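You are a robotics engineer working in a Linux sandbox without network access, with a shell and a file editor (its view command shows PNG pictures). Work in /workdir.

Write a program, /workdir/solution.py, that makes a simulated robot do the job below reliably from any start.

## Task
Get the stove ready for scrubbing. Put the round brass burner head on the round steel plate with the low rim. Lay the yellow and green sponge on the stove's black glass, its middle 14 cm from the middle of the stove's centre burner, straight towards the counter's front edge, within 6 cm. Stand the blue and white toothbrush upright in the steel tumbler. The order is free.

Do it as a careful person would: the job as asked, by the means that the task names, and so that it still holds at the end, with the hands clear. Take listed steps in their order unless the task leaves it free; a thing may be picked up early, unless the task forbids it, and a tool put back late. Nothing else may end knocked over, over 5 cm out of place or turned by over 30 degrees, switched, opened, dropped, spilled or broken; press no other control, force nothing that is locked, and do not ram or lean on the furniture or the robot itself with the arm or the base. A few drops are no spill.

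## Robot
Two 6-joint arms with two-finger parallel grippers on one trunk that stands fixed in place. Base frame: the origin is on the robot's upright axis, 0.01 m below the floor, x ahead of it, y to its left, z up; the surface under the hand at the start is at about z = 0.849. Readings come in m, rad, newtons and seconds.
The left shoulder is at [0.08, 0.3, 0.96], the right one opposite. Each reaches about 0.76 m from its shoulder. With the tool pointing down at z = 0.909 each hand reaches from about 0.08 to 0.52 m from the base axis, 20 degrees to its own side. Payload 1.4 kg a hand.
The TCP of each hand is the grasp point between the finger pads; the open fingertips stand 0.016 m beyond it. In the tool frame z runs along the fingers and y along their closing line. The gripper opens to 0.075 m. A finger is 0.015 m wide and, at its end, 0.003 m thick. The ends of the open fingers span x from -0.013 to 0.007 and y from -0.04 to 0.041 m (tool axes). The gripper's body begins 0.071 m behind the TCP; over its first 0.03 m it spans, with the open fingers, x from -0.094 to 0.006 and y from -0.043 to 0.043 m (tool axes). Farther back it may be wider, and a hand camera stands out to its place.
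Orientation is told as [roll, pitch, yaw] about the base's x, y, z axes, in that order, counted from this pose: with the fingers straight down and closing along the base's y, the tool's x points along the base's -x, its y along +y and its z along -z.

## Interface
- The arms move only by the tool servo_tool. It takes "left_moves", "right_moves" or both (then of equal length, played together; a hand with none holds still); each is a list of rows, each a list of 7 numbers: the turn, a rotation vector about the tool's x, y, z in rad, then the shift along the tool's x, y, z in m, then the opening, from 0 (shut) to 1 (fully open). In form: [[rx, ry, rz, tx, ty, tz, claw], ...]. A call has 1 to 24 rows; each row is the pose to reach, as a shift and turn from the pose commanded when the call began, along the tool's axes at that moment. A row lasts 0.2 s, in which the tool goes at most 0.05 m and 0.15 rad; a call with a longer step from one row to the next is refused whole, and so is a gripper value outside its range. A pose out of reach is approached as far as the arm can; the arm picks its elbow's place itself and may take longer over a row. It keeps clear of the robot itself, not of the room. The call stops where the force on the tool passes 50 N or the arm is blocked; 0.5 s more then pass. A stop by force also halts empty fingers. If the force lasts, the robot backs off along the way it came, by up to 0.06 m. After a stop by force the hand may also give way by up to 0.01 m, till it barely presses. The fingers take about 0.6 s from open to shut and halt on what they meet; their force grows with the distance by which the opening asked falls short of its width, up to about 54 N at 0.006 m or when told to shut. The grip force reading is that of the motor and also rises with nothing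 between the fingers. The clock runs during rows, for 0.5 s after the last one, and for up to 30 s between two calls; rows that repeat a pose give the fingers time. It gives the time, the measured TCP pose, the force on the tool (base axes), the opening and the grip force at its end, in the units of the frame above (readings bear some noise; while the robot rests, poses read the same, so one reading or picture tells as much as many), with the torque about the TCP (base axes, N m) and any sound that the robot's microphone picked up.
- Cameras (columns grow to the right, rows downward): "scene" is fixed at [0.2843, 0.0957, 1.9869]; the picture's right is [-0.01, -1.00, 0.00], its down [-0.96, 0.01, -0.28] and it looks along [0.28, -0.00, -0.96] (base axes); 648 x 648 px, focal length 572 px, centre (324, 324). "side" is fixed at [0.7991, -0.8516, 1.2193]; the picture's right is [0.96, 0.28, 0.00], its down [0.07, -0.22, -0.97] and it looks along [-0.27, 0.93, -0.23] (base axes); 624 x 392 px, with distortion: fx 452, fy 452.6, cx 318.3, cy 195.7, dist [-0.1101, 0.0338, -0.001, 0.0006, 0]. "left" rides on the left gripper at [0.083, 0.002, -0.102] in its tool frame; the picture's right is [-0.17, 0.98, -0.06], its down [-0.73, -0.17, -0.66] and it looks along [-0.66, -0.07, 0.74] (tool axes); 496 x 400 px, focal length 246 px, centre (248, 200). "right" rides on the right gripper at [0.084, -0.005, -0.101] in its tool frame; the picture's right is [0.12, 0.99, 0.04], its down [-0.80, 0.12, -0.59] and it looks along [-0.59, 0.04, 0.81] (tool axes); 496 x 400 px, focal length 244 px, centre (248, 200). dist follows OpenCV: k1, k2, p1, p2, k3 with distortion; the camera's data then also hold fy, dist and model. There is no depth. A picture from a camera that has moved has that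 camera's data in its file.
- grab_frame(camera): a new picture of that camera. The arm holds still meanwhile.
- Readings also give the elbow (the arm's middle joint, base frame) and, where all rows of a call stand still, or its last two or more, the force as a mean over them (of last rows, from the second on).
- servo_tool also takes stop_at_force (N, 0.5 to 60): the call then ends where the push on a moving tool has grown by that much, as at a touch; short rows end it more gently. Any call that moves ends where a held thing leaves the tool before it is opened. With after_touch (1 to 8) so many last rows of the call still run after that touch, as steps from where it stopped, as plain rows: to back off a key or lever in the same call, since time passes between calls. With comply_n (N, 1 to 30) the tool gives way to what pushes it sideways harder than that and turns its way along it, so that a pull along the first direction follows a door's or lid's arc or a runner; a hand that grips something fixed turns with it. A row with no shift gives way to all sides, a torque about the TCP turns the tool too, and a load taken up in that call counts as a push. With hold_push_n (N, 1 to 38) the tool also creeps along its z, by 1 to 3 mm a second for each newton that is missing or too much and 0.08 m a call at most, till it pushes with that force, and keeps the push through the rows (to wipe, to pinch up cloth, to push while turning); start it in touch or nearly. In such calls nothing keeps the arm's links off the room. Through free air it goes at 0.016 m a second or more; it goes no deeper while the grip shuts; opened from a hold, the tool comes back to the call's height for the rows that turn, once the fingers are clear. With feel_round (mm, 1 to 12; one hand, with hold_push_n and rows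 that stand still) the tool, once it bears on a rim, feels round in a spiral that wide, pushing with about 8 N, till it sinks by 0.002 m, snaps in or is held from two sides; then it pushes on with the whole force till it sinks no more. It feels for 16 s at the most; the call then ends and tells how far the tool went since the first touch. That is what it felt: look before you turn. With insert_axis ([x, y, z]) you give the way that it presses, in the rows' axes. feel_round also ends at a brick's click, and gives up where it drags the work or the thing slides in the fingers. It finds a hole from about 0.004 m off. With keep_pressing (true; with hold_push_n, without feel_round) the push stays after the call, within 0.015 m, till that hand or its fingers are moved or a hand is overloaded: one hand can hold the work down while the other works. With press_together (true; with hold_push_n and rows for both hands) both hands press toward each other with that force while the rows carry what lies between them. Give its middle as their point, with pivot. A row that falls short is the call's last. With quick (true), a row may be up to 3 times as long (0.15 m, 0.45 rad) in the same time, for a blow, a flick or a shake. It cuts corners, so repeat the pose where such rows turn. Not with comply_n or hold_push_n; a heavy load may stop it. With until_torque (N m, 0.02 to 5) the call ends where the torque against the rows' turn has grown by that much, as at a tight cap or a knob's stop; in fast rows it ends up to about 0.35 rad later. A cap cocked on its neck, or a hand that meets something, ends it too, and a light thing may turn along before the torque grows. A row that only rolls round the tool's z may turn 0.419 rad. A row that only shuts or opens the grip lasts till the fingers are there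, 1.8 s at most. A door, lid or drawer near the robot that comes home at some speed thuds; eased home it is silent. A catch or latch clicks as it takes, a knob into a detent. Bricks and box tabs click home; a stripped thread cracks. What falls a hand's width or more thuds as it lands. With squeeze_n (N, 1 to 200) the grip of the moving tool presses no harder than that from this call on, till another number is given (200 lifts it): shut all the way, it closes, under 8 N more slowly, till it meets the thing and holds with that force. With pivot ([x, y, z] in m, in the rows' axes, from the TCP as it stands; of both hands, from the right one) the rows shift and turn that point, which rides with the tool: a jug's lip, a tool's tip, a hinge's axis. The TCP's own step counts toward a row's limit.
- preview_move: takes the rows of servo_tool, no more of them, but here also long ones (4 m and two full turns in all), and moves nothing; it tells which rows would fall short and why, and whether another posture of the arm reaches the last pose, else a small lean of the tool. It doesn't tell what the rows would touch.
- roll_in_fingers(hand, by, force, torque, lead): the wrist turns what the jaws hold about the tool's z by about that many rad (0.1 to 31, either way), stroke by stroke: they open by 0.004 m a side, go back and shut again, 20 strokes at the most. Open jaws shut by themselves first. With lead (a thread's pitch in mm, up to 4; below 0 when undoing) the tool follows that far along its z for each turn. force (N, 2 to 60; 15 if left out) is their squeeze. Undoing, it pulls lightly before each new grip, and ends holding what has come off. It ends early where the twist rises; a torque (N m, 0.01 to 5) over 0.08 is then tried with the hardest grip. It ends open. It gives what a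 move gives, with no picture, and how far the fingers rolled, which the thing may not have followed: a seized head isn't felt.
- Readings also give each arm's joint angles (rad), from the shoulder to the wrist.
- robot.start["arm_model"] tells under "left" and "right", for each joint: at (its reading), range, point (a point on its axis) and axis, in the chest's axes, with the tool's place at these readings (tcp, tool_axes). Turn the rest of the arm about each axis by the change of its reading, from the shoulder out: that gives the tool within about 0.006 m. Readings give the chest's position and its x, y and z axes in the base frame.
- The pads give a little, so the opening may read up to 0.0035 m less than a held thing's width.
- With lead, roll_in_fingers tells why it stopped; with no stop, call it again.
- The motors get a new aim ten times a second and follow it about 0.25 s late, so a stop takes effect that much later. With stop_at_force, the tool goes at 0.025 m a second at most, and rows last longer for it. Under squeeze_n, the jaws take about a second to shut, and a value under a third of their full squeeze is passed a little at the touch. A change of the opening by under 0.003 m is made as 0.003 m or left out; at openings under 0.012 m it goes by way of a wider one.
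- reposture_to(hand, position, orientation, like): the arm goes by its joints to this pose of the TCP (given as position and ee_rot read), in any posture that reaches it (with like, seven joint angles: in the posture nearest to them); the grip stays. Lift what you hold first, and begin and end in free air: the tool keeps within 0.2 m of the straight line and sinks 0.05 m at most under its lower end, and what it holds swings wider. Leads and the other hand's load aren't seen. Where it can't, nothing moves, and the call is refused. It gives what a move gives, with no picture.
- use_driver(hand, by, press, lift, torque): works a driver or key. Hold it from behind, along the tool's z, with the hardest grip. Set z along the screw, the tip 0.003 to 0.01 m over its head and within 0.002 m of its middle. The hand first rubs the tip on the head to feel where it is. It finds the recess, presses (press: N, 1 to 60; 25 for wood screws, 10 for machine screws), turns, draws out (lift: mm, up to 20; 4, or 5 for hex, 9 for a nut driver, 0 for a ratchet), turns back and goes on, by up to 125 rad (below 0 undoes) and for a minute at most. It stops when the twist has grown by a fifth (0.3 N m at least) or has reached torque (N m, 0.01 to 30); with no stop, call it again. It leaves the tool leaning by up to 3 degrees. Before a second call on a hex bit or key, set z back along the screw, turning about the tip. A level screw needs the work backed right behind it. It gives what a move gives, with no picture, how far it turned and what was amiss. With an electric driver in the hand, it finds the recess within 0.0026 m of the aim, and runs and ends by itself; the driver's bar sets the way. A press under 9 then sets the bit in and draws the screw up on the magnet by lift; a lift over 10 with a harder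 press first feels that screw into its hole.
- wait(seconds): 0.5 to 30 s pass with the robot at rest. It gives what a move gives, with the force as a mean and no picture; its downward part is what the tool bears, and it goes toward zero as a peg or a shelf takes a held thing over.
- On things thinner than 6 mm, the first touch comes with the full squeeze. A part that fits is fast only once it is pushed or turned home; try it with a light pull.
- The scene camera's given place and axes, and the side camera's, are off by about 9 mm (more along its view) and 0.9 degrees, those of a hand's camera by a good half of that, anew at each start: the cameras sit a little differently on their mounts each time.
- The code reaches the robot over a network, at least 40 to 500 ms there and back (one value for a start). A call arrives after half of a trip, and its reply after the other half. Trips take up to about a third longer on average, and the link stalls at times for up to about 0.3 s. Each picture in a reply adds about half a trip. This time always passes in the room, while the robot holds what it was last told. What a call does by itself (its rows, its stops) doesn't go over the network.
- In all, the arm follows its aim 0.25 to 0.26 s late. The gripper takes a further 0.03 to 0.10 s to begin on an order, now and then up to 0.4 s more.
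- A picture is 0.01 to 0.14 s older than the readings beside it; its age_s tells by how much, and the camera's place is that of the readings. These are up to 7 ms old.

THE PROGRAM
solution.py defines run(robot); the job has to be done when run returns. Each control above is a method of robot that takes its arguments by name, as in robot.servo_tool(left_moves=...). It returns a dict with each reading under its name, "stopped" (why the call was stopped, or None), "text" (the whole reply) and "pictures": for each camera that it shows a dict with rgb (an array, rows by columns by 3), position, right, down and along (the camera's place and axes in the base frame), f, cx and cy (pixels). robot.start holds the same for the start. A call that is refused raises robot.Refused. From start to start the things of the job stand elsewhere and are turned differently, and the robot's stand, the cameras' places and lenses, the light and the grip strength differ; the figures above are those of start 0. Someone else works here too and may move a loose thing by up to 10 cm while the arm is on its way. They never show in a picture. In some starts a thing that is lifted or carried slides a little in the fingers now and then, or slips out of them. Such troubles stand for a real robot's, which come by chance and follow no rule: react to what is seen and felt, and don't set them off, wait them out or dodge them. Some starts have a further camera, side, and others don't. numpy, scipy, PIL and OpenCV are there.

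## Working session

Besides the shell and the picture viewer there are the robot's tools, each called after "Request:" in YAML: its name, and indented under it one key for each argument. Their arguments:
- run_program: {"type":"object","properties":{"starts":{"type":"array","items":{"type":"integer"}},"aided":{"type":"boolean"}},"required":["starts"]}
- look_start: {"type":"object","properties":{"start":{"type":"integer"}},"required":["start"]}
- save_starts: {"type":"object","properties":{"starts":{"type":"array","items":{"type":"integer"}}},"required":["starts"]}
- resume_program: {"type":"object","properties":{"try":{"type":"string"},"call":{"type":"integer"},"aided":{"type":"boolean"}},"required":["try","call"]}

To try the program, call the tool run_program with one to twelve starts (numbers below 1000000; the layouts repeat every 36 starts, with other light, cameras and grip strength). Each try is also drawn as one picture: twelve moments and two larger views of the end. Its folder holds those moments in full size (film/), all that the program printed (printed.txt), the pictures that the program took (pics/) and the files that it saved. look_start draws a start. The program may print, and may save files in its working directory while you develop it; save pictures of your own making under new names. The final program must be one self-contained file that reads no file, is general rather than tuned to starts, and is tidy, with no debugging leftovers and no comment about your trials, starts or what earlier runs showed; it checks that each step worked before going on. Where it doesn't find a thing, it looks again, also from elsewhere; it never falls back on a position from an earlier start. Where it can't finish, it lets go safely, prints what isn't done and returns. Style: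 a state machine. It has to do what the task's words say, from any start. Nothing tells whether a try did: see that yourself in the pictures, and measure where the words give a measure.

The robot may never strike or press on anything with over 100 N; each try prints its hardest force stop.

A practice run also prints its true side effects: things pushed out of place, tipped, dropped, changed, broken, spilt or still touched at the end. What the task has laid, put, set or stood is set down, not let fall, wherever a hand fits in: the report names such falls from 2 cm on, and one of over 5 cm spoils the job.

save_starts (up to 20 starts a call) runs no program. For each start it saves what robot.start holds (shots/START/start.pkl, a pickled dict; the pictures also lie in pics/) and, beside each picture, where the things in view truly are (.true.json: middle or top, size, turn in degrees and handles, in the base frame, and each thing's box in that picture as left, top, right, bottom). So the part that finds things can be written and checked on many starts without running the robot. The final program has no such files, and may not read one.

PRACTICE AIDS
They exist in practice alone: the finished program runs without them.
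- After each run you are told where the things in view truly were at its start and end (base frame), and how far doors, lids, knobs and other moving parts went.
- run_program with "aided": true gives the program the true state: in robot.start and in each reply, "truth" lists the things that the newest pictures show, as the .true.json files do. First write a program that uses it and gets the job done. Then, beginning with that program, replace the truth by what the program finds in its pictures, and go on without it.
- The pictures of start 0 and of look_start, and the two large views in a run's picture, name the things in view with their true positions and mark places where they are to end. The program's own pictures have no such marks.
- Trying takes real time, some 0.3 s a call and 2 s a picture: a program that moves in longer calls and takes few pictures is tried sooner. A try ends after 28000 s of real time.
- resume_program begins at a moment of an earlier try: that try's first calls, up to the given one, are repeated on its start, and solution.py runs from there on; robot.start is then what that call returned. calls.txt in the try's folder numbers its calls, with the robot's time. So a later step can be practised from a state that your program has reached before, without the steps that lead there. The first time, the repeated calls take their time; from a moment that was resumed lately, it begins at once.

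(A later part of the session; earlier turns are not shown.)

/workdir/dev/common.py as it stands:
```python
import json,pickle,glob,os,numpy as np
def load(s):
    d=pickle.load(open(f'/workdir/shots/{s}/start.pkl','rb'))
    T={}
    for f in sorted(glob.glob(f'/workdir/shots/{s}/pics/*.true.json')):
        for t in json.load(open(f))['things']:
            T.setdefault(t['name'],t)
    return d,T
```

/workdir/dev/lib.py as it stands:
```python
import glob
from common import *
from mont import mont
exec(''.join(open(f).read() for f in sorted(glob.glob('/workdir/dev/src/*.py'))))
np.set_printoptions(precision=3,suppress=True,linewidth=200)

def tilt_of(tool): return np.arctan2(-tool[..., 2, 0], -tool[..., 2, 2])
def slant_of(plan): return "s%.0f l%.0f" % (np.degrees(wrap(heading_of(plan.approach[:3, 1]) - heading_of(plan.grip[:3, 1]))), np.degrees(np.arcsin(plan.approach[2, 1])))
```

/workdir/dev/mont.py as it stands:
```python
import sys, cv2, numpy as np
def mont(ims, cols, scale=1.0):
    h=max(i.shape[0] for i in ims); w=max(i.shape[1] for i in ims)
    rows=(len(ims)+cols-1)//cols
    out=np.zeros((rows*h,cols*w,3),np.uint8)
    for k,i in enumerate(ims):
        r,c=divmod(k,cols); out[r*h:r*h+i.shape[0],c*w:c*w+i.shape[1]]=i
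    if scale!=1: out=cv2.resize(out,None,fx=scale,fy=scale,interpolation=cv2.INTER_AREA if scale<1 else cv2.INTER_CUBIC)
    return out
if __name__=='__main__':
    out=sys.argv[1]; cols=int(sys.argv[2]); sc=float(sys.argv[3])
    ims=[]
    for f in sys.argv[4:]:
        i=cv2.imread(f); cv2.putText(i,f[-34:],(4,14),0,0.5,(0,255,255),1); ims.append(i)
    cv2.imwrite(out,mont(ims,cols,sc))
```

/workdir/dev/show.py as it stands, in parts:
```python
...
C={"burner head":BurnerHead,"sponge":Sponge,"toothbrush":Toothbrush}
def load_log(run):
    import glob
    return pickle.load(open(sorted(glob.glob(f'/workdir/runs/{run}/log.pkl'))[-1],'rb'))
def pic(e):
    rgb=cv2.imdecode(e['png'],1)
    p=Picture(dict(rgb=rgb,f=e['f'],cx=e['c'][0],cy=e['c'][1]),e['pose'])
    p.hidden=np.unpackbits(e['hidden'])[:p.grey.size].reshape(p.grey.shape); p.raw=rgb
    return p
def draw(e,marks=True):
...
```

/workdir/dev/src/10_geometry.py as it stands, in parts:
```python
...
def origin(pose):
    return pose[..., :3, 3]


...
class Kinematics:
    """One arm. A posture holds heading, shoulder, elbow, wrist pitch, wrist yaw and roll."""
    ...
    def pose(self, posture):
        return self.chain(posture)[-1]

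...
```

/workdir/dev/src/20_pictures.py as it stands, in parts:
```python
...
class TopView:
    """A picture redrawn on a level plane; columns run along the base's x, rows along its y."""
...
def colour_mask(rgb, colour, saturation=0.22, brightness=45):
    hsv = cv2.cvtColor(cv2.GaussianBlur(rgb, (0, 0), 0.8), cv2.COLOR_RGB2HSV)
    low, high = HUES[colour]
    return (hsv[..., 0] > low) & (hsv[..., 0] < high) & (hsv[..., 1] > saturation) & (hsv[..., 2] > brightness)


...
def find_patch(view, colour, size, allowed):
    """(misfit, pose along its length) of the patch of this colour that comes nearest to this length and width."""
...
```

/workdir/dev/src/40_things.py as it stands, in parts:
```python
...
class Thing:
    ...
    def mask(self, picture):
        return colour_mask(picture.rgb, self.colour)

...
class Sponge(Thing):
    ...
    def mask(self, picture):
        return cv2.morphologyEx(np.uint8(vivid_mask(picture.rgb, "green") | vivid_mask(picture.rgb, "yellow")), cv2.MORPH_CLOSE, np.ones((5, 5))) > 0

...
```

```bash
cd /workdir/runs; echo == 0; sed -n '/plan sponge/,/plan toothb/p' 007_start0/trace.txt | cut -c1-260; echo == 3; head -75 007_start3/trace.txt | cut -c1-260; echo; grep -n "plan\|moved" 007_start3/trace.txt | cut -c1-120 | tail -8; echo == 8; grep "aim" 007_start8/trace.txt | cut -c1-120
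```

```text
== 0
   plan sponge ('cost 4.54', 'left', 'tilt 12', 'x -0.005', 'q', array([ -8.,  37.,  79.,  52.,  -4., -18.]), 'skew 0 lean 0', 'stop', array([418.5, 229.2, 847.4]))
APPROACH [call 86 t 124 cpu 22]
   aim True misfit 0.34 scale 1.026 err [-5.9 -0.9  4.1]
ALIGN [call 89 t 132 cpu 22]
   settle 0 miss [-0.1 -1.  -3.8]
   aim True misfit 0.44 scale 1.009 err [-7.7 -1.3  6.6]
GRASP [call 92 t 135 cpu 22]
   touch 1.5 miss [0.5 0.2 1.4] z: 889.7/0 889.4/2 885.6/1 881.4/2 881.4/1
   held misfit 2.06 scale 0.959 open 0.0355 seen err [-9.3 -1.1  0.6] | assumed err [-7.3 -1.8 13.2] | swing 14 slide [ 2.2  1.  11.5]
TRANSPORT [call 100 t 146 cpu 22]
SET_DOWN [call 101 t 148 cpu 22]
   settle 0 miss [-0.8 -0.9 -2.4]
   touch 4.3 miss [3.2 1.5 3.6] z: 886.9/2 885.3/3 883.0/3 880.4/6 878.3/6 876.8/8 874.7/10 873.7/12 872.6/13 871.8/15 871.0/16 870.5/18 870.0/20 876.1/6
SURVEY [call 117 t 166 cpu 22]
   found plate [ 0.5 -3.7] tumbler [ 5.  -8.2] | burner err [ 1.7 -6.  -2.6] | sponge err [-1.4 -1.5 -2.1] | toothb err [  4.7 -11.8  -2.1] yaw -1
CHOOSE [call 119 t 170 cpu 24]
   plan sponge ('cost 2.83', 'left', 'tilt 60', 'x -0.027', 'q', array([-21.,  -2., 156., -31., -22., -14.]), 'skew 0 lean 0', 'stop', None)
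APPROACH [call 119 t 170 cpu 24]
   aim True misfit 0.80 scale 1.005 err [-9.  -0.3 -0.5]
ALIGN [call 122 t 178 cpu 24]
   settle 0 miss [ 0.3 -0.5  1. ]
   aim True misfit 1.93 scale 1.000 err [-10.8   1.3  -0.2]
GRASP [call 125 t 181 cpu 25]
   touch 0.4 miss [ 0.5  0.1 -0.1] z: 882.9/2 878.2/2 874.2/3 871.2/3 871.3/2
   held misfit 1.50 scale 0.932 open 0.0362 seen err [ 4.1  2.3 10.5] | assumed err [-12.   -0.5   3.2] | swing -17 slide [-7.4  1.3 14.4]
TRANSPORT [call 133 t 193 cpu 25]
   target [773.6 238.  972.2] tilt 74 q [-5. 59. 49. -1. -0. -0.] room 0.021
   held misfit 1.79 scale 0.933 open 0.0362 seen err [ 2.1  1.9 15.5] | assumed err [-12.2   1.9   4.7] | swing -15 slide [-8.1  1.3 13.8]
SET_DOWN [call 135 t 198 cpu 25]
   settle 0 miss [-4.  -0.2  1.4]
   touch -2.5 miss [-1.2 -1.2 -7.6] z: 981.0/-0 978.6/0 978.6/2 975.1/2 973.1/2 972.0/3 970.7/2 969.5/3 968.3/2 968.1/3 967.2/3 966.8/3 966.2/3 968.1/2
SURVEY [call 151 t 215 cpu 25]
   found plate [ 0.5 -3.7] tumbler [ 5.  -8.2] | burner err [ 1.9 -5.9 -2.6] | sponge err [ 3.2  3.9 -3.1] | toothb err [  4.7 -11.8  -2.1] yaw -1
CHOOSE [call 154 t 222 cpu 27]
   plan toothbrush ('cost 1.28', 'right', 'tilt -0', 'x 0.035', 'q', array([-4., 48., 64., 68., -0., 36.]), 'skew -11 lean 0', 'stop', None)
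== 3
RAISE_HANDS [call 0 t 0 cpu 0]
MAP_ROOM [call 4 t 6 cpu 0]
SURVEY [call 5 t 6 cpu 1]
   found plate [-4.2 -4.4] tumbler [-2.1 -2.7] | burner err [-3.2 -3.9  7. ] | sponge err [-2.3 -4.4  6.5] | toothb err [-4.2 -1.4  6.5] yaw -2
CHOOSE [call 8 t 15 cpu 2]
   plan burner head ('cost 0.83', 'left', 'tilt 45', 'x -0.005', 'q', array([ 0., 45., 56., 34.,  0.,  0.]), 'skew 0 lean 0', 'stop', None)
   matches 21 of 7 pictures
   calib left [ 0.5  0.  -0.1  0.4  1.1 -0.7] mount [-6.9  0.5  5.1] counter 0.8319 [0.833, 0.947] ties 122 stove [-0.4 -0.6] goal [716.6 306.8 931.9] edge -0.2
SURVEY [call 26 t 46 cpu 11]
   found plate [ 1.4 -4.1] tumbler [ 5.3 -6.6] | burner err [ 0.2  1.3 -1.1] | sponge err [-0.4 -1.1 -1.6] | toothb err [ 1.8 -3.9 -1.6] yaw -2
CHOOSE [call 28 t 51 cpu 13]
   plan burner head ('cost 0.83', 'left', 'tilt 45', 'x -0.005', 'q', array([ 1., 46., 56., 33.,  0.,  0.]), 'skew 0 lean 0', 'stop', None)
APPROACH [call 28 t 51 cpu 18]
   aim True misfit 0.90 scale 0.999 err [ 0.7  1.  -1.4]
ALIGN [call 31 t 65 cpu 18]
   settle 0 miss [ 0.1 -0.4  0.3]
   aim True misfit 0.82 scale 1.001 err [ 0.8  3.9 -0.5]
   settle 1 miss [-0.3  0.4  0.1]
   aim True misfit 0.86 scale 1.000 err [ 0.8  4.1 -0.4]
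GRASP [call 36 t 69 cpu 18]
   touch 0.5 miss [ 11.1   1.1 -12.8] z: 959.9/2 954.6/2 951.2/2 950.2/6 950.2/5 950.5/3 949.8/3 949.7/4 949.4/3 948.9/3 948.7/4 949.2/-1
   held misfit inf scale nan open 0.0648 seen err [19.4  2.4  0.3] tilt 1/5 | assumed err [19.4  2.4  0.3] tilt 1/5 | swing 0 slide [-0.  0. -0.]
TRANSPORT [call 51 t 84 cpu 19]
   target [427.8 104.8 856.5] tilt 33 q [-28.  19. 115.  13.  -0.  -0.] room 0.027
   held misfit inf scale nan open 0.0648 seen err [15.7 -9.6 -4.7] tilt 19/13 | assumed err [15.7 -9.6 -4.7] tilt 19/13 | swing 0 slide [-0.  0. -0.]
SET_DOWN [call 53 t 90 cpu 19]
   settle 0 miss [-3.9 -0.6 -1.9]
   touch -0.7 miss [ 9.4  0.3 -7.6] z: 865.2/1 860.7/1 856.6/0 856.4/2 856.2/3 856.2/3 855.7/4 856.1/0
SURVEY [call 63 t 102 cpu 19]
   found plate [ 1.4 -4.1] tumbler [ 5.3 -6.6] | burner None | sponge err [-0.4 -0.9 -1.6] | toothb err [ 1.8 -3.9 -1.6] yaw -2
SEARCH [call 65 t 107 cpu 21]
   found plate [ 1.4 -4.1] tumbler [ 5.3 -6.6] | burner None | sponge err [-0.4 -0.9 -1.6] | toothb err [ 1.8 -3.9 -1.6] yaw -2
   calib left [ 0.5  0.  -0.1  0.4  1.1 -0.7] mount [-6.9  0.5  5.1] counter 0.8319 [0.833, 0.947] ties 122 stove [-0.4 -0.6] goal [716.6 306.8 931.9] edge -0.2
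   found plate [ 1.4 -4.1] tumbler [ 5.3 -6.6] | burner None | sponge err [-0.4 -0.9 -1.6] | toothb err [ 1.8 -3.9 -1.6] yaw -2
   calib left [ 0.5  0.  -0.1  0.4  1.1 -0.7] mount [-6.9  0.5  5.1] counter 0.8319 [0.833, 0.947] ties 122 stove [-0.4 -0.6] goal [716.6 306.8 931.9] edge -0.2
   found plate [ 1.4 -4.1] tumbler [ 5.3 -6.6] | burner err [ 3.   2.1 -2.1] | sponge err [-0.4 -0.9 -1.6] | toothb err [ 1.8 -3.9 -1.6] yaw -2
CHOOSE [call 71 t 120 cpu 22]
   plan burner head ('cost 0.00', 'left', 'tilt 21', 'x -0.003', 'q', array([-27.,  27., 101.,  31.,  -0.,  -0.]), 'skew 0 lean 0', 'stop', None)
APPROACH [call 71 t 120 cpu 28]
   aim True misfit 0.77 scale 1.011 err [-1.5  3.7  0.8]
ALIGN [call 74 t 129 cpu 28]
   settle 0 miss [ 0.8 -0.6  1.4]
   aim True misfit 1.10 scale 1.002 err [-0.2  3.   1.5]
GRASP [call 77 t 132 cpu 28]
   touch -0.2 miss [-0.4 -1.  -0.1] z: 869.8/3 865.5/2 861.7/2 857.2/2 855.3/4 855.2/6 854.8/8 855.3/1
   held misfit 0.95 scale 0.993 open 0.0680 seen err [ 2.7 -0.6  1. ] tilt 2/2 | assumed err [-0.6 -0.1  1.9] tilt 2/1 | swing 1 slide [-2.8  1.1  1.9]
TRANSPORT [call 88 t 143 cpu 28]
   target [429.2 104.1 852. ] tilt 21 q [-28.  28. 100.  31.  -0.  -0.] room 0.031
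   held misfit 0.23 scale 1.001 open 0.0680 seen err [-0.1  1.6  1.9] tilt 1/3 | assumed err [-1.7  0.1  1.7] tilt 1/0 | swing 3 slide [-1.1  2.1  0. ]
SET_DOWN [call 90 t 145 cpu 28]
   settle 0 miss [-2.  -0.   1.6]
   touch 3.8 miss [ 4.9 -0.1  2.2] z: 862.7/1 858.0/1 855.9/2 855.5/5 855.4/6 855.2/8 855.8/2
SURVEY [call 99 t 156 cpu 28]
   found plate [ 1.4 -4.1] tumbler [ 5.3 -6.6] | burner None | sponge err [-0.4 -1.  -1.6] | toothb err [ 1.8 -3.9 -1.6] yaw -2
SEARCH [call 101 t 161 cpu 30]
   found plate [ 1.4 -4.1] tumbler [ 5.3 -6.6] | burner None | sponge err [-0.4 -1.  -1.6] | toothb err [ 1.8 -3.9 -1.6] yaw -2
   calib left [ 0.5  0.  -0.1  0.4  1.1 -0.7] mount [-6.9  0.5  5.1] counter 0.8319 [0.833, 0.947] ties 122 stove [-0.4 -0.6] goal [716.6 306.8 931.9] edge -0.2
   found plate [ 1.4 -4.1] tumbler [ 5.3 -6.6] | burner None | sponge err [-0.4 -1.  -1.6] | toothb err [ 1.8 -3.9 -1.6] yaw -2
   calib left [ 0.5  0.  -0.1  0.4  1.1 -0.7] mount [-6.9  0.5  5.1] counter 0.8319 [0.833, 0.947] ties 122 stove [-0.4 -0.6] goal [716.6 306.8 931.9] edge -0.2
   found plate [ 1.4 -4.1] tumbler [ 5.3 -6.6] | burner err [ 3.3  1.5 -2.1] | sponge err [-0.4 -1.  -1.6] | toothb err [ 1.8 -3.9 -1.6] yaw -2
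CHOOSE [call 107 t 174 cpu 31]
   plan burner head ('cost 0.00', 'left', 'tilt 21', 'x -0.003', 'q', array([-27.,  29.,  98.,  32.,  -0.,  -0.]), 'skew 0 lean 0', 'stop', None)
APPROACH [call 107 t 174 cpu 37]
   aim True misfit 0.73 scale 1.012 err [-0.7  3.6  1.2]
ALIGN [call 110 t 183 cpu 37]
   settle 0 miss [ 1.3 -0.5  0.5]
   aim True misfit 1.09 scale 1.001 err [0.  2.7 1.6]
GRASP [call 113 t 186 cpu 37]
   touch -0.3 miss [-0.1 -0.2 -0.3] z: 868.9/3 865.3/2 860.4/2 856.9/2 855.6/4 855.1/6 854.9/9 855.3/4
   held misfit 0.96 scale 0.993 open 0.0680 seen err [3.2 1.1 0.9] tilt 2/4 | assumed err [-0.7  1.6  1.6] tilt 2/1 | swing 3 slide [-3.6  1.4  1.8]
TRANSPORT [call 124 t 197 cpu 37]
   target [429.2 104.1 852. ] tilt 21 q [-28.  28. 100.  31.  -0.  -0.] room 0.031
   held misfit 0.68 scale 0.991 open 0.0680 seen err [3.5 0.2 0.4] tilt 2/4 | assumed err [-1.3  0.2  1.7] tilt 2/2 | swing 3 slide [-3.9  2.2  2.6]
SET_DOWN [call 126 t 199 cpu 38]
   settle 1 miss [-2.5 -0.   0.1]

806:   plan burner head ('cost 0.00', 'left', 'tilt 21', 'x -0.003', 'q', array([-28.,  35.,  88.,  36.,  -0.,  -0.]), '
826:   plan burner head ('cost 0.00', 'left', 'tilt 21', 'x -0.003', 'q', array([-29.,  36.,  87.,  36.,  -0.,   0.]), '
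852:   plan burner head ('cost 0.00', 'left', 'tilt 21', 'x -0.003', 'q', array([-28.,  36.,  87.,  36.,   0.,  -0.]), '
876:   plan burner head ('cost 0.00', 'left', 'tilt 21', 'x -0.003', 'q', array([-28.,  36.,  86.,  37.,   0.,  -0.]), '
894:   plan sponge ('cost 0.53', 'left', 'tilt 45', 'x 0.008', 'q', array([  8.,  25., 112.,  -1.,  13.,  13.]), 'skew 0
898:   plan sponge ('cost 0.52', 'left', 'tilt 45', 'x 0.008', 'q', array([  9.,  23., 115.,  -2.,  13.,  14.]), 'skew 0
906:   plan sponge ('cost 0.54', 'left', 'tilt 45', 'x 0.008', 'q', array([  8.,  25., 112.,  -1.,  13.,  13.]), 'skew 0
924:   plan toothbrush ('cost 1.27', 'left', 'tilt -16', 'x 0.039', 'q', array([-63.,  52.,  64.,  60., -15., 108.]), 's
== 8
   aim True misfit 0.57 scale 1.005 err [3.  0.3 0.1]
   aim True misfit 0.70 scale 1.001 err [0.8 3.5 1.9]
   aim True misfit 0.62 scale 1.000 err [1.4 3.6 2.2]
   aim False misfit 9.36 scale 0.984 err [-2.5  0.3 -4. ]
   aim False misfit 9.34 scale 0.986 err [-2.5  0.3 -4. ]
   aim False misfit 9.33 scale 0.986 err [-2.5  0.3 -4. ]
   aim False misfit 9.29 scale 0.984 err [-2.5  0.3 -4. ]
   aim False misfit 9.33 scale 0.984 err [-2.5  0.3 -4. ]
   aim False misfit 9.39 scale 0.986 err [-2.5  0.3 -4. ]
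   aim False misfit 9.39 scale 0.985 err [-2.5  0.3 -4. ]
   aim False misfit 9.23 scale 0.985 err [-2.5  0.3 -4. ]
   aim True misfit 0.47 scale 1.007 err [-4.8  1.4 -1.5] yaw -0
   aim True misfit 0.61 scale 0.993 err [-2.6 -2.9 -3.3] yaw -0
   aim True misfit 0.47 scale 1.014 err [-6.2 -2.1 -0.3] yaw -0
   aim True misfit 0.25 scale 1.006 err [-5.6 -4.8  1.3] yaw 3
```

View /workdir/runs/007_start3/film.png

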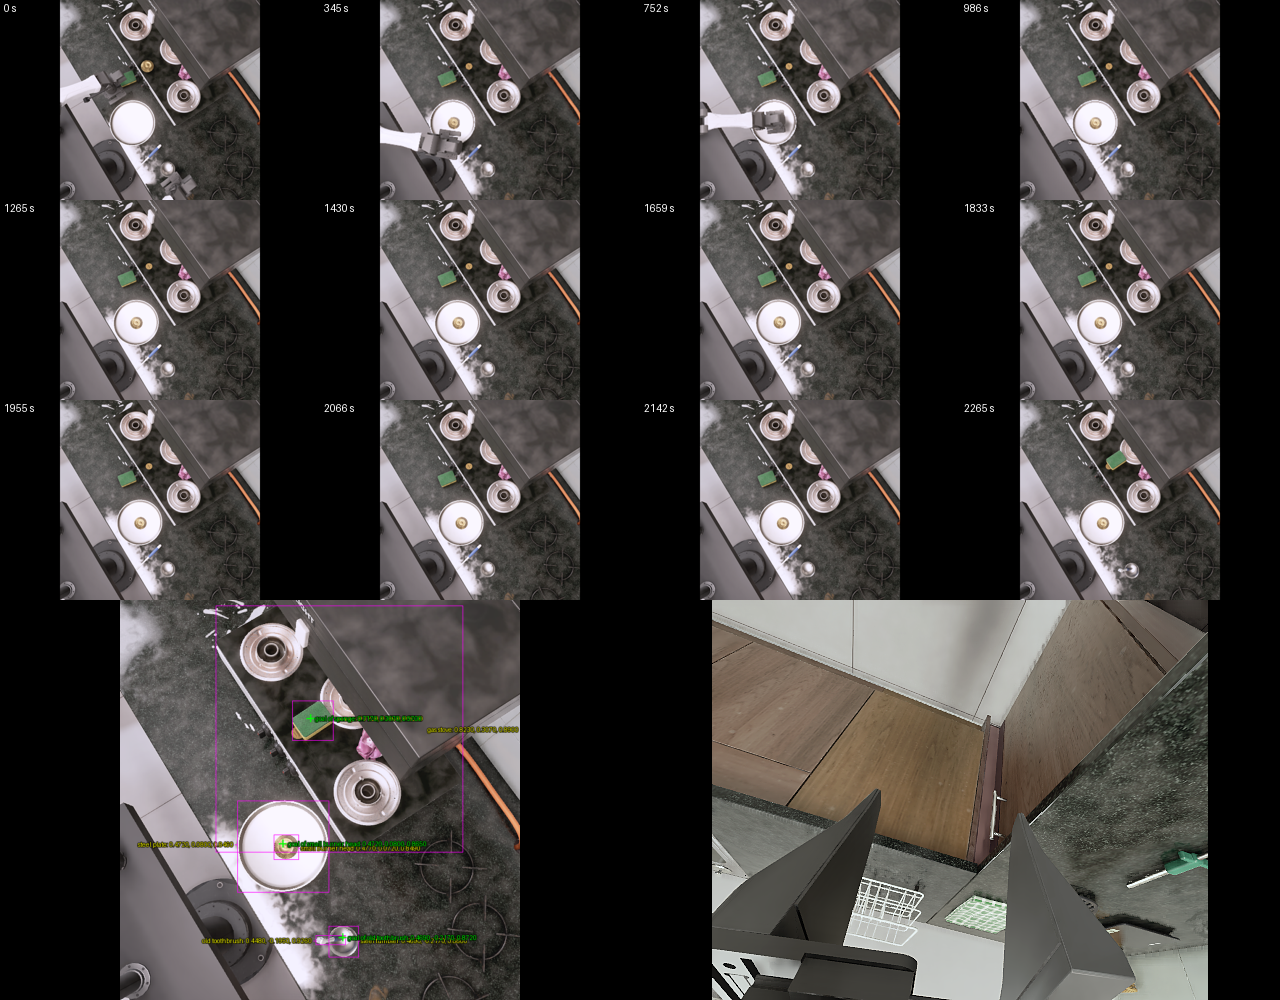

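```bash
cd /workdir/dev; cat > pl.py <<'E'
from lib import *
import sys
def kin(base):
    k=Kinematics.__new__(Kinematics); k.base=base; return k
def plays(run): return pickle.load(open(f'/workdir/runs/{run}/plays.pkl','rb'))
if __name__=='__main__':
    np.set_printoptions(precision=1,suppress=True,linewidth=220,formatter={'float':lambda v:'%5.0f'%v})
    N={"burner head": "small burner head", "sponge": "sponge", "toothbrush": "old toothbrush"}
    prev=None
    for p in plays(sys.argv[1]):
        if any(int(a)<=p['n']<=int(b) for a,b in (r.split('-') for r in sys.argv[2:])):
            k=kin(p['base']); r,c=k.pose(p['reading']),k.pose(p['command']); t=p['truth'].get(N.get(p['thing']))
            print(p['n'],p['state'][:3],'%2d'%p['rows'],'p',' '.join('%.1f'%v for v in origin(r)*1000),'t%.1f'%np.degrees(tilt_of(r)),'c-r',(origin(c)-origin(r))*1000,'lead',(p['command']-p['reading'])[1:4]*1000,'dq',(p['reading']-prev['reading'])[1:4]*1000,'F',np.array(p['force']),'o%.0f'%(p['opening']*1000),t and (np.array(t['centre'])*1000),t and t.get('tilt'))
        prev=p
E
python3 pl.py 007_start3 33-63 | sed 's/  */ /g'; python3 pl.py 007_start0 49-70 | sed 's/  */ /g'; python3 show.py 007_start8 list | cut -c300-700; sed -n '894,912p' ../runs/007_start3/trace.txt | grep -v found | cut -c1-100
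```

```text
33 ali 4 p 663.4 307.6 977.9 t45.3 c-r [ 0 1 -5] lead [ 12 -7 6] dq [ 238 -298 58] F [ -11 -0 -3] o75 [ 667 308 945] 0
35 ali 1 p 663.3 309.7 978.3 t45.4 c-r [ 0 1 -5] lead [ 15 -12 10] dq [ -3 5 -4] F [ -6 -1 -2] o75 [ 667 308 945] 0
37 gra 4 p 663.5 310.1 959.9 t45.0 c-r [ 0 1 3] lead [ -12 16 -16] dq [ -3 76 -65] F [ 7 1 2] o75 [ 667 308 945] 0
38 gra 1 p 663.1 310.1 954.6 t44.8 c-r [ 1 1 4] lead [ -11 11 -14] dq [ -1 21 -17] F [ 6 -0 2] o75 [ 667 308 945] 0
39 gra 1 p 663.8 309.8 951.2 t44.9 c-r [ 1 2 3] lead [ -10 11 -13] dq [ 0 14 -16] F [ 7 -0 2] o75 [ 667 308 945] 0
40 gra 1 p 663.7 310.2 950.2 t45.1 c-r [ 1 1 0] lead [ -6 14 -17] dq [ -4 14 -12] F [ 8 -0 6] o75 [ 667 308 945] 0
41 gra 1 p 663.7 309.6 950.2 t45.2 c-r [ 1 2 -4] lead [ -4 26 -29] dq [ -2 5 -5] F [ 8 0 5] o75 [ 667 308 945] 0
42 gra 1 p 665.5 310.2 950.5 t46.0 c-r [ -1 1 -8] lead [ 1 26 -20] dq [ -6 17 -25] F [ 3 -0 3] o75 [ 667 308 945] 0
43 gra 1 p 670.2 310.2 949.8 t47.5 c-r [ -6 1 -11] lead [ 3 20 10] dq [ -3 23 -46] F [ 6 1 3] o75 [ 667 308 945] 0
44 gra 1 p 673.3 310.4 949.7 t48.4 c-r [ -9 1 -15] lead [ 3 27 19] dq [ -0 10 -26] F [ 6 0 4] o75 [ 667 308 945] 0
45 gra 1 p 676.3 310.3 949.4 t49.5 c-r [ -12 1 -19] lead [ 5 25 37] dq [ -3 18 -34] F [ 7 -0 3] o75 [ 667 308 945] 0
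46 gra 1 p 678.3 310.0 948.9 t50.3 c-r [ -15 2 -22] lead [ 8 26 48] dq [ -3 16 -27] F [ 2 -0 3] o75 [ 667 308 945] 0
47 gra 1 p 678.9 309.2 948.7 t50.8 c-r [ -16 2 -26] lead [ 13 27 51] dq [ -5 16 -19] F [ 7 1 4] o75 [ 667 308 945] 0
48 gra 2 p 680.5 309.3 949.2 t51.0 c-r [ -5 2 -11] lead [ 6 17 6] dq [ 5 -10 1] F [ -13 -1 -1] o75 [ 667 308 945] 0
49 gra 3 p 681.0 309.7 949.1 t51.3 c-r [ -5 2 -11] lead [ 8 10 16] dq [ -2 7 -10] F [ -6 -1 1] o65 [ 667 310 946] 0
50 gra 5 p 677.5 310.3 971.7 t49.9 c-r [ 4 1 4] lead [ 5 -15 -6] dq [ 7 -118 134] F [ -9 -0 -4] o65 [ 663 310 968] 1
52 tra 20 p 426.6 106.0 892.8 t32.4 c-r [ 1 -2 5] lead [ -14 5 -12] dq [ -540 997 -152] F [ 2 -1 0] o65 [ 414 114 893] 19
54 set 5 p 425.0 105.7 865.2 t32.6 c-r [ 1 -2 -1] lead [ 5 -3 -8] dq [ 39 70 -112] F [ 0 0 1] o65 [ 413 113 865] 19
55 set 1 p 425.7 105.3 860.7 t32.4 c-r [ 2 -3 -0] lead [ 6 -5 -9] dq [ 13 1 -11] F [ -0 2 1] o65 [ 414 113 861] 19
56 set 1 p 427.0 104.9 856.6 t32.4 c-r [ 2 -3 0] lead [ 6 -6 -9] dq [ 12 2 -14] F [ -2 2 0] o65 [ 415 112 857] 19
57 set 1 p 429.3 103.3 856.4 t33.1 c-r [ 0 -1 -4] lead [ 12 -1 -7] dq [ 3 2 -17] F [ 0 -0 2] o65 [ 418 111 857] 18
58 set 1 p 433.2 101.9 856.2 t34.0 c-r [ -4 0 -8] lead [ 14 7 -2] dq [ 6 -0 -20] F [ -0 0 3] o65 [ 421 109 856] 17
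59 set 1 p 435.6 100.0 856.2 t34.8 c-r [ -6 2 -12] lead [ 19 12 2] dq [ 2 3 -19] F [ -0 0 3] o65 [ 424 108 856] 16
60 set 1 p 438.6 98.6 855.7 t35.7 c-r [ -9 4 -15] lead [ 24 14 11] dq [ 4 5 -25] F [ -1 2 4] o65 [ 427 106 856] 15
61 set 2 p 438.8 98.4 856.1 t35.7 c-r [ -5 1 -6] lead [ 7 9 5] dq [ 0 -2 2] F [ -3 1 0] o65 [ 427 106 856] 15
62 set 3 p 438.6 98.3 855.9 t35.7 c-r [ -5 2 -6] lead [ 7 8 6] dq [ 0 1 -1] F [ -1 0 1] o75 [ 427 106 849] 0
63 set 5 p 437.5 99.2 892.6 t35.0 c-r [ 2 -2 8] lead [ -14 -6 1] dq [ -62 -84 159] F [ 0 0 -2] o75 [ 427 106 849] 0
49 ali 1 p 765.0 217.3 993.4 t68.8 c-r [ -1 1 10] lead [ -15 -1 2] dq [ 2 -1 1] F [ -7 -0 -3] o75 [ 765 217 961] 0
51 gra 4 p 766.0 218.8 972.1 t68.7 c-r [ 0 0 10] lead [ -16 7 -9] dq [ -8 99 -89] F [ 13 -2 2] o75 [ 765 217 961] 0
52 gra 1 p 765.5 218.2 966.4 t68.5 c-r [ 1 1 11] lead [ -13 -3 -5] dq [ -2 24 -19] F [ 8 -1 -0] o75 [ 765 217 961] 0
53 gra 1 p 766.2 217.9 965.1 t68.9 c-r [ 1 1 9] lead [ -9 -6 1] dq [ -2 14 -20] F [ 10 -1 1] o75 [ 765 217 961] 0
54 gra 1 p 767.3 218.0 964.3 t69.3 c-r [ -0 1 5] lead [ -11 6 -2] dq [ 2 4 -12] F [ 2 -1 0] o75 [ 765 217 961] 0
55 gra 1 p 768.1 217.8 964.4 t69.8 c-r [ -1 1 1] lead [ -8 9 0] dq [ -2 12 -18] F [ 7 -1 1] o75 [ 765 217 961] 0
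56 gra 1 p 769.7 217.5 963.8 t70.5 c-r [ -3 2 -2] lead [ -8 12 10] dq [ 0 12 -26] F [ 8 -1 2] o75 [ 765 217 961] 0
57 gra 1 p 770.5 217.4 963.6 t71.2 c-r [ -4 2 -6] lead [ -4 8 22] dq [ -4 19 -27] F [ 7 -0 1] o75 [ 765 217 961] 0
58 gra 1 p 772.0 216.8 963.1 t71.9 c-r [ -5 2 -9] lead [ -5 15 29] dq [ 2 9 -23] F [ 9 -1 2] o75 [ 765 217 961] 0
59 gra 1 p 772.9 216.7 963.3 t72.5 c-r [ -6 2 -14] lead [ -5 22 30] dq [ -0 8 -16] F [ 15 -2 2] o75 [ 765 217 961] 0
60 gra 1 p 772.9 217.1 962.4 t72.9 c-r [ -7 2 -17] lead [ 1 16 38] dq [ -6 21 -24] F [ 8 -0 2] o75 [ 765 217 961] 0
61 gra 1 p 773.8 217.0 962.2 t73.6 c-r [ -8 2 -20] lead [ 3 20 45] dq [ -1 12 -22] F [ 9 -1 3] o75 [ 765 217 961] 0
62 gra 1 p 773.9 216.7 961.9 t74.1 c-r [ -8 3 -24] lead [ 8 15 54] dq [ -5 20 -25] F [ 8 -1 3] o75 [ 765 217 961] 0
63 gra 1 p 774.3 216.9 961.8 t74.8 c-r [ -9 2 -28] lead [ 12 12 65] dq [ -4 19 -27] F [ 10 -1 2] o75 [ 765 217 961] 0
64 gra 1 p 774.3 216.9 961.4 t75.3 c-r [ -10 2 -32] lead [ 17 10 72] dq [ -4 18 -23] F [ 8 -1 2] o75 [ 765 217 961] 0
65 gra 2 p 774.5 216.5 961.4 t75.3 c-r [ -2 2 -15] lead [ 13 10 6] dq [ 1 -3 1] F [ -10 1 -1] o75 [ 765 217 961] 0
66 gra 3 p 774.8 216.5 961.8 t75.7 c-r [ -2 2 -16] lead [ 15 2 19] dq [ -2 8 -13] F [ 2 0 1] o66 [ 766 218 962] 0
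67 gra 5 p 772.0 217.6 976.4 t73.3 c-r [ 3 1 25] lead [ -23 -9 -21] dq [ -2 -92 135] F [ -5 0 -3] o66 [ 763 218 975] 3
69 tra 20 p 464.0 24.3 902.4 t43.2 c-r [ -0 -3 10] lead [ -22 3 -6] dq [ -633 992 167] F [ 5 -3 -2] o66 [ 459 31 906] 33
55, 'grasp', 'l'), (57, 'trans', 'l'), (71, 'surve', 's'), (74, 'appro', 'l'), (77, 'surve', 's'), (80, 'appro', 'l'), (83, 'surve', 's'), (86, 'appro', 'l'), (89, 'surve', 's'), (92, 'appro', 'l'), (95, 'surve', 's'), (98, 'appro', 'l'), (101, 'surve', 's'), (104, 'appro', 'l'), (107, 'surve', 's'), (110, 'appro', 'l'), (113, 'surve', 's'), (116, 'appro', 'l'), (119, 'surve', 's'), (120, 'choos', 
   plan sponge ('cost 0.53', 'left', 'tilt 45', 'x 0.008', 'q', array([  8.,  25., 112.,  -1.,  13.,
APPROACH [call 1435 t 2123 cpu 344]
   aim True misfit 0.71 scale 1.004 err [-10.4   1.8  -0.2]
CHOOSE [call 1438 t 2132 cpu 344]
   plan sponge ('cost 0.52', 'left', 'tilt 45', 'x 0.008', 'q', array([  9.,  23., 115.,  -2.,  13.,
APPROACH [call 1438 t 2132 cpu 346]
   aim False misfit 9.01 scale 0.966 err [-10.4   1.8  -0.2]
Setback: the sponge is not where it was seen
RECOVER [call 1441 t 2136 cpu 346]
SURVEY [call 1442 t 2138 cpu 346]
CHOOSE [call 1444 t 2142 cpu 347]
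   plan sponge ('cost 0.54', 'left', 'tilt 45', 'x 0.008', 'q', array([  8.,  25., 112.,  -1.,  13.,
APPROACH [call 1444 t 2142 cpu 349]
   aim True misfit 0.87 scale 1.002 err [-9.9  2.  -1.1]
ALIGN [call 1447 t 2150 cpu 349]
   settle 0 miss [-1.4  0.4 -0.1]
   aim True misfit 1.79 scale 1.002 err [-7.4  2.2  0.2]
GRASP [call 1450 t 2153 cpu 349]
```

```bash
cd /workdir/dev; cat > a.py <<'E'
from show import *
ims=[]
for run,n in (('007_start8',74),('007_start3',1441),('007_start0',125),('007_start0',133),('007_start0',100),('007_start3',51)):
    L=load_log(run); e=[x for x in L if x['n']==n][0]; p=pic(e); im=draw(e)
    m=C[e['thing']](None).mask(p); cs,_=cv2.findContours(np.uint8(m),cv2.RETR_LIST,cv2.CHAIN_APPROX_NONE); cv2.drawContours(im,cs,-1,(0,255,255),1); ims.append(im[...,::-1])
L=load_log('007_start3'); 
for n in (53,):
    e=[x for x in L if x['n']==n][0]; ims.append(draw(e)[...,::-1])
e=[x for x in L if x['n']==65][0]; p=pic(e)
v=TopView(p,e['counter']+.012,e['plate'],.1,.0005); ims.append(np.uint8(v.rgb[:400,:400,::-1]))
v=TopView(p,e['counter']+.012,e['plate'],.1); im=np.uint8(v.rgb); im[colour_mask(v.rgb,'brass')]=(255,0,255); ims.append(cv2.resize(im[...,::-1],(400,400),interpolation=0))
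print(find_patch(v,'brass',(.069,.069),lambda p:True)[0])
cv2.imwrite('m1.png',mont(ims,3,1))
E
python3 a.py
```

```text
inf
```

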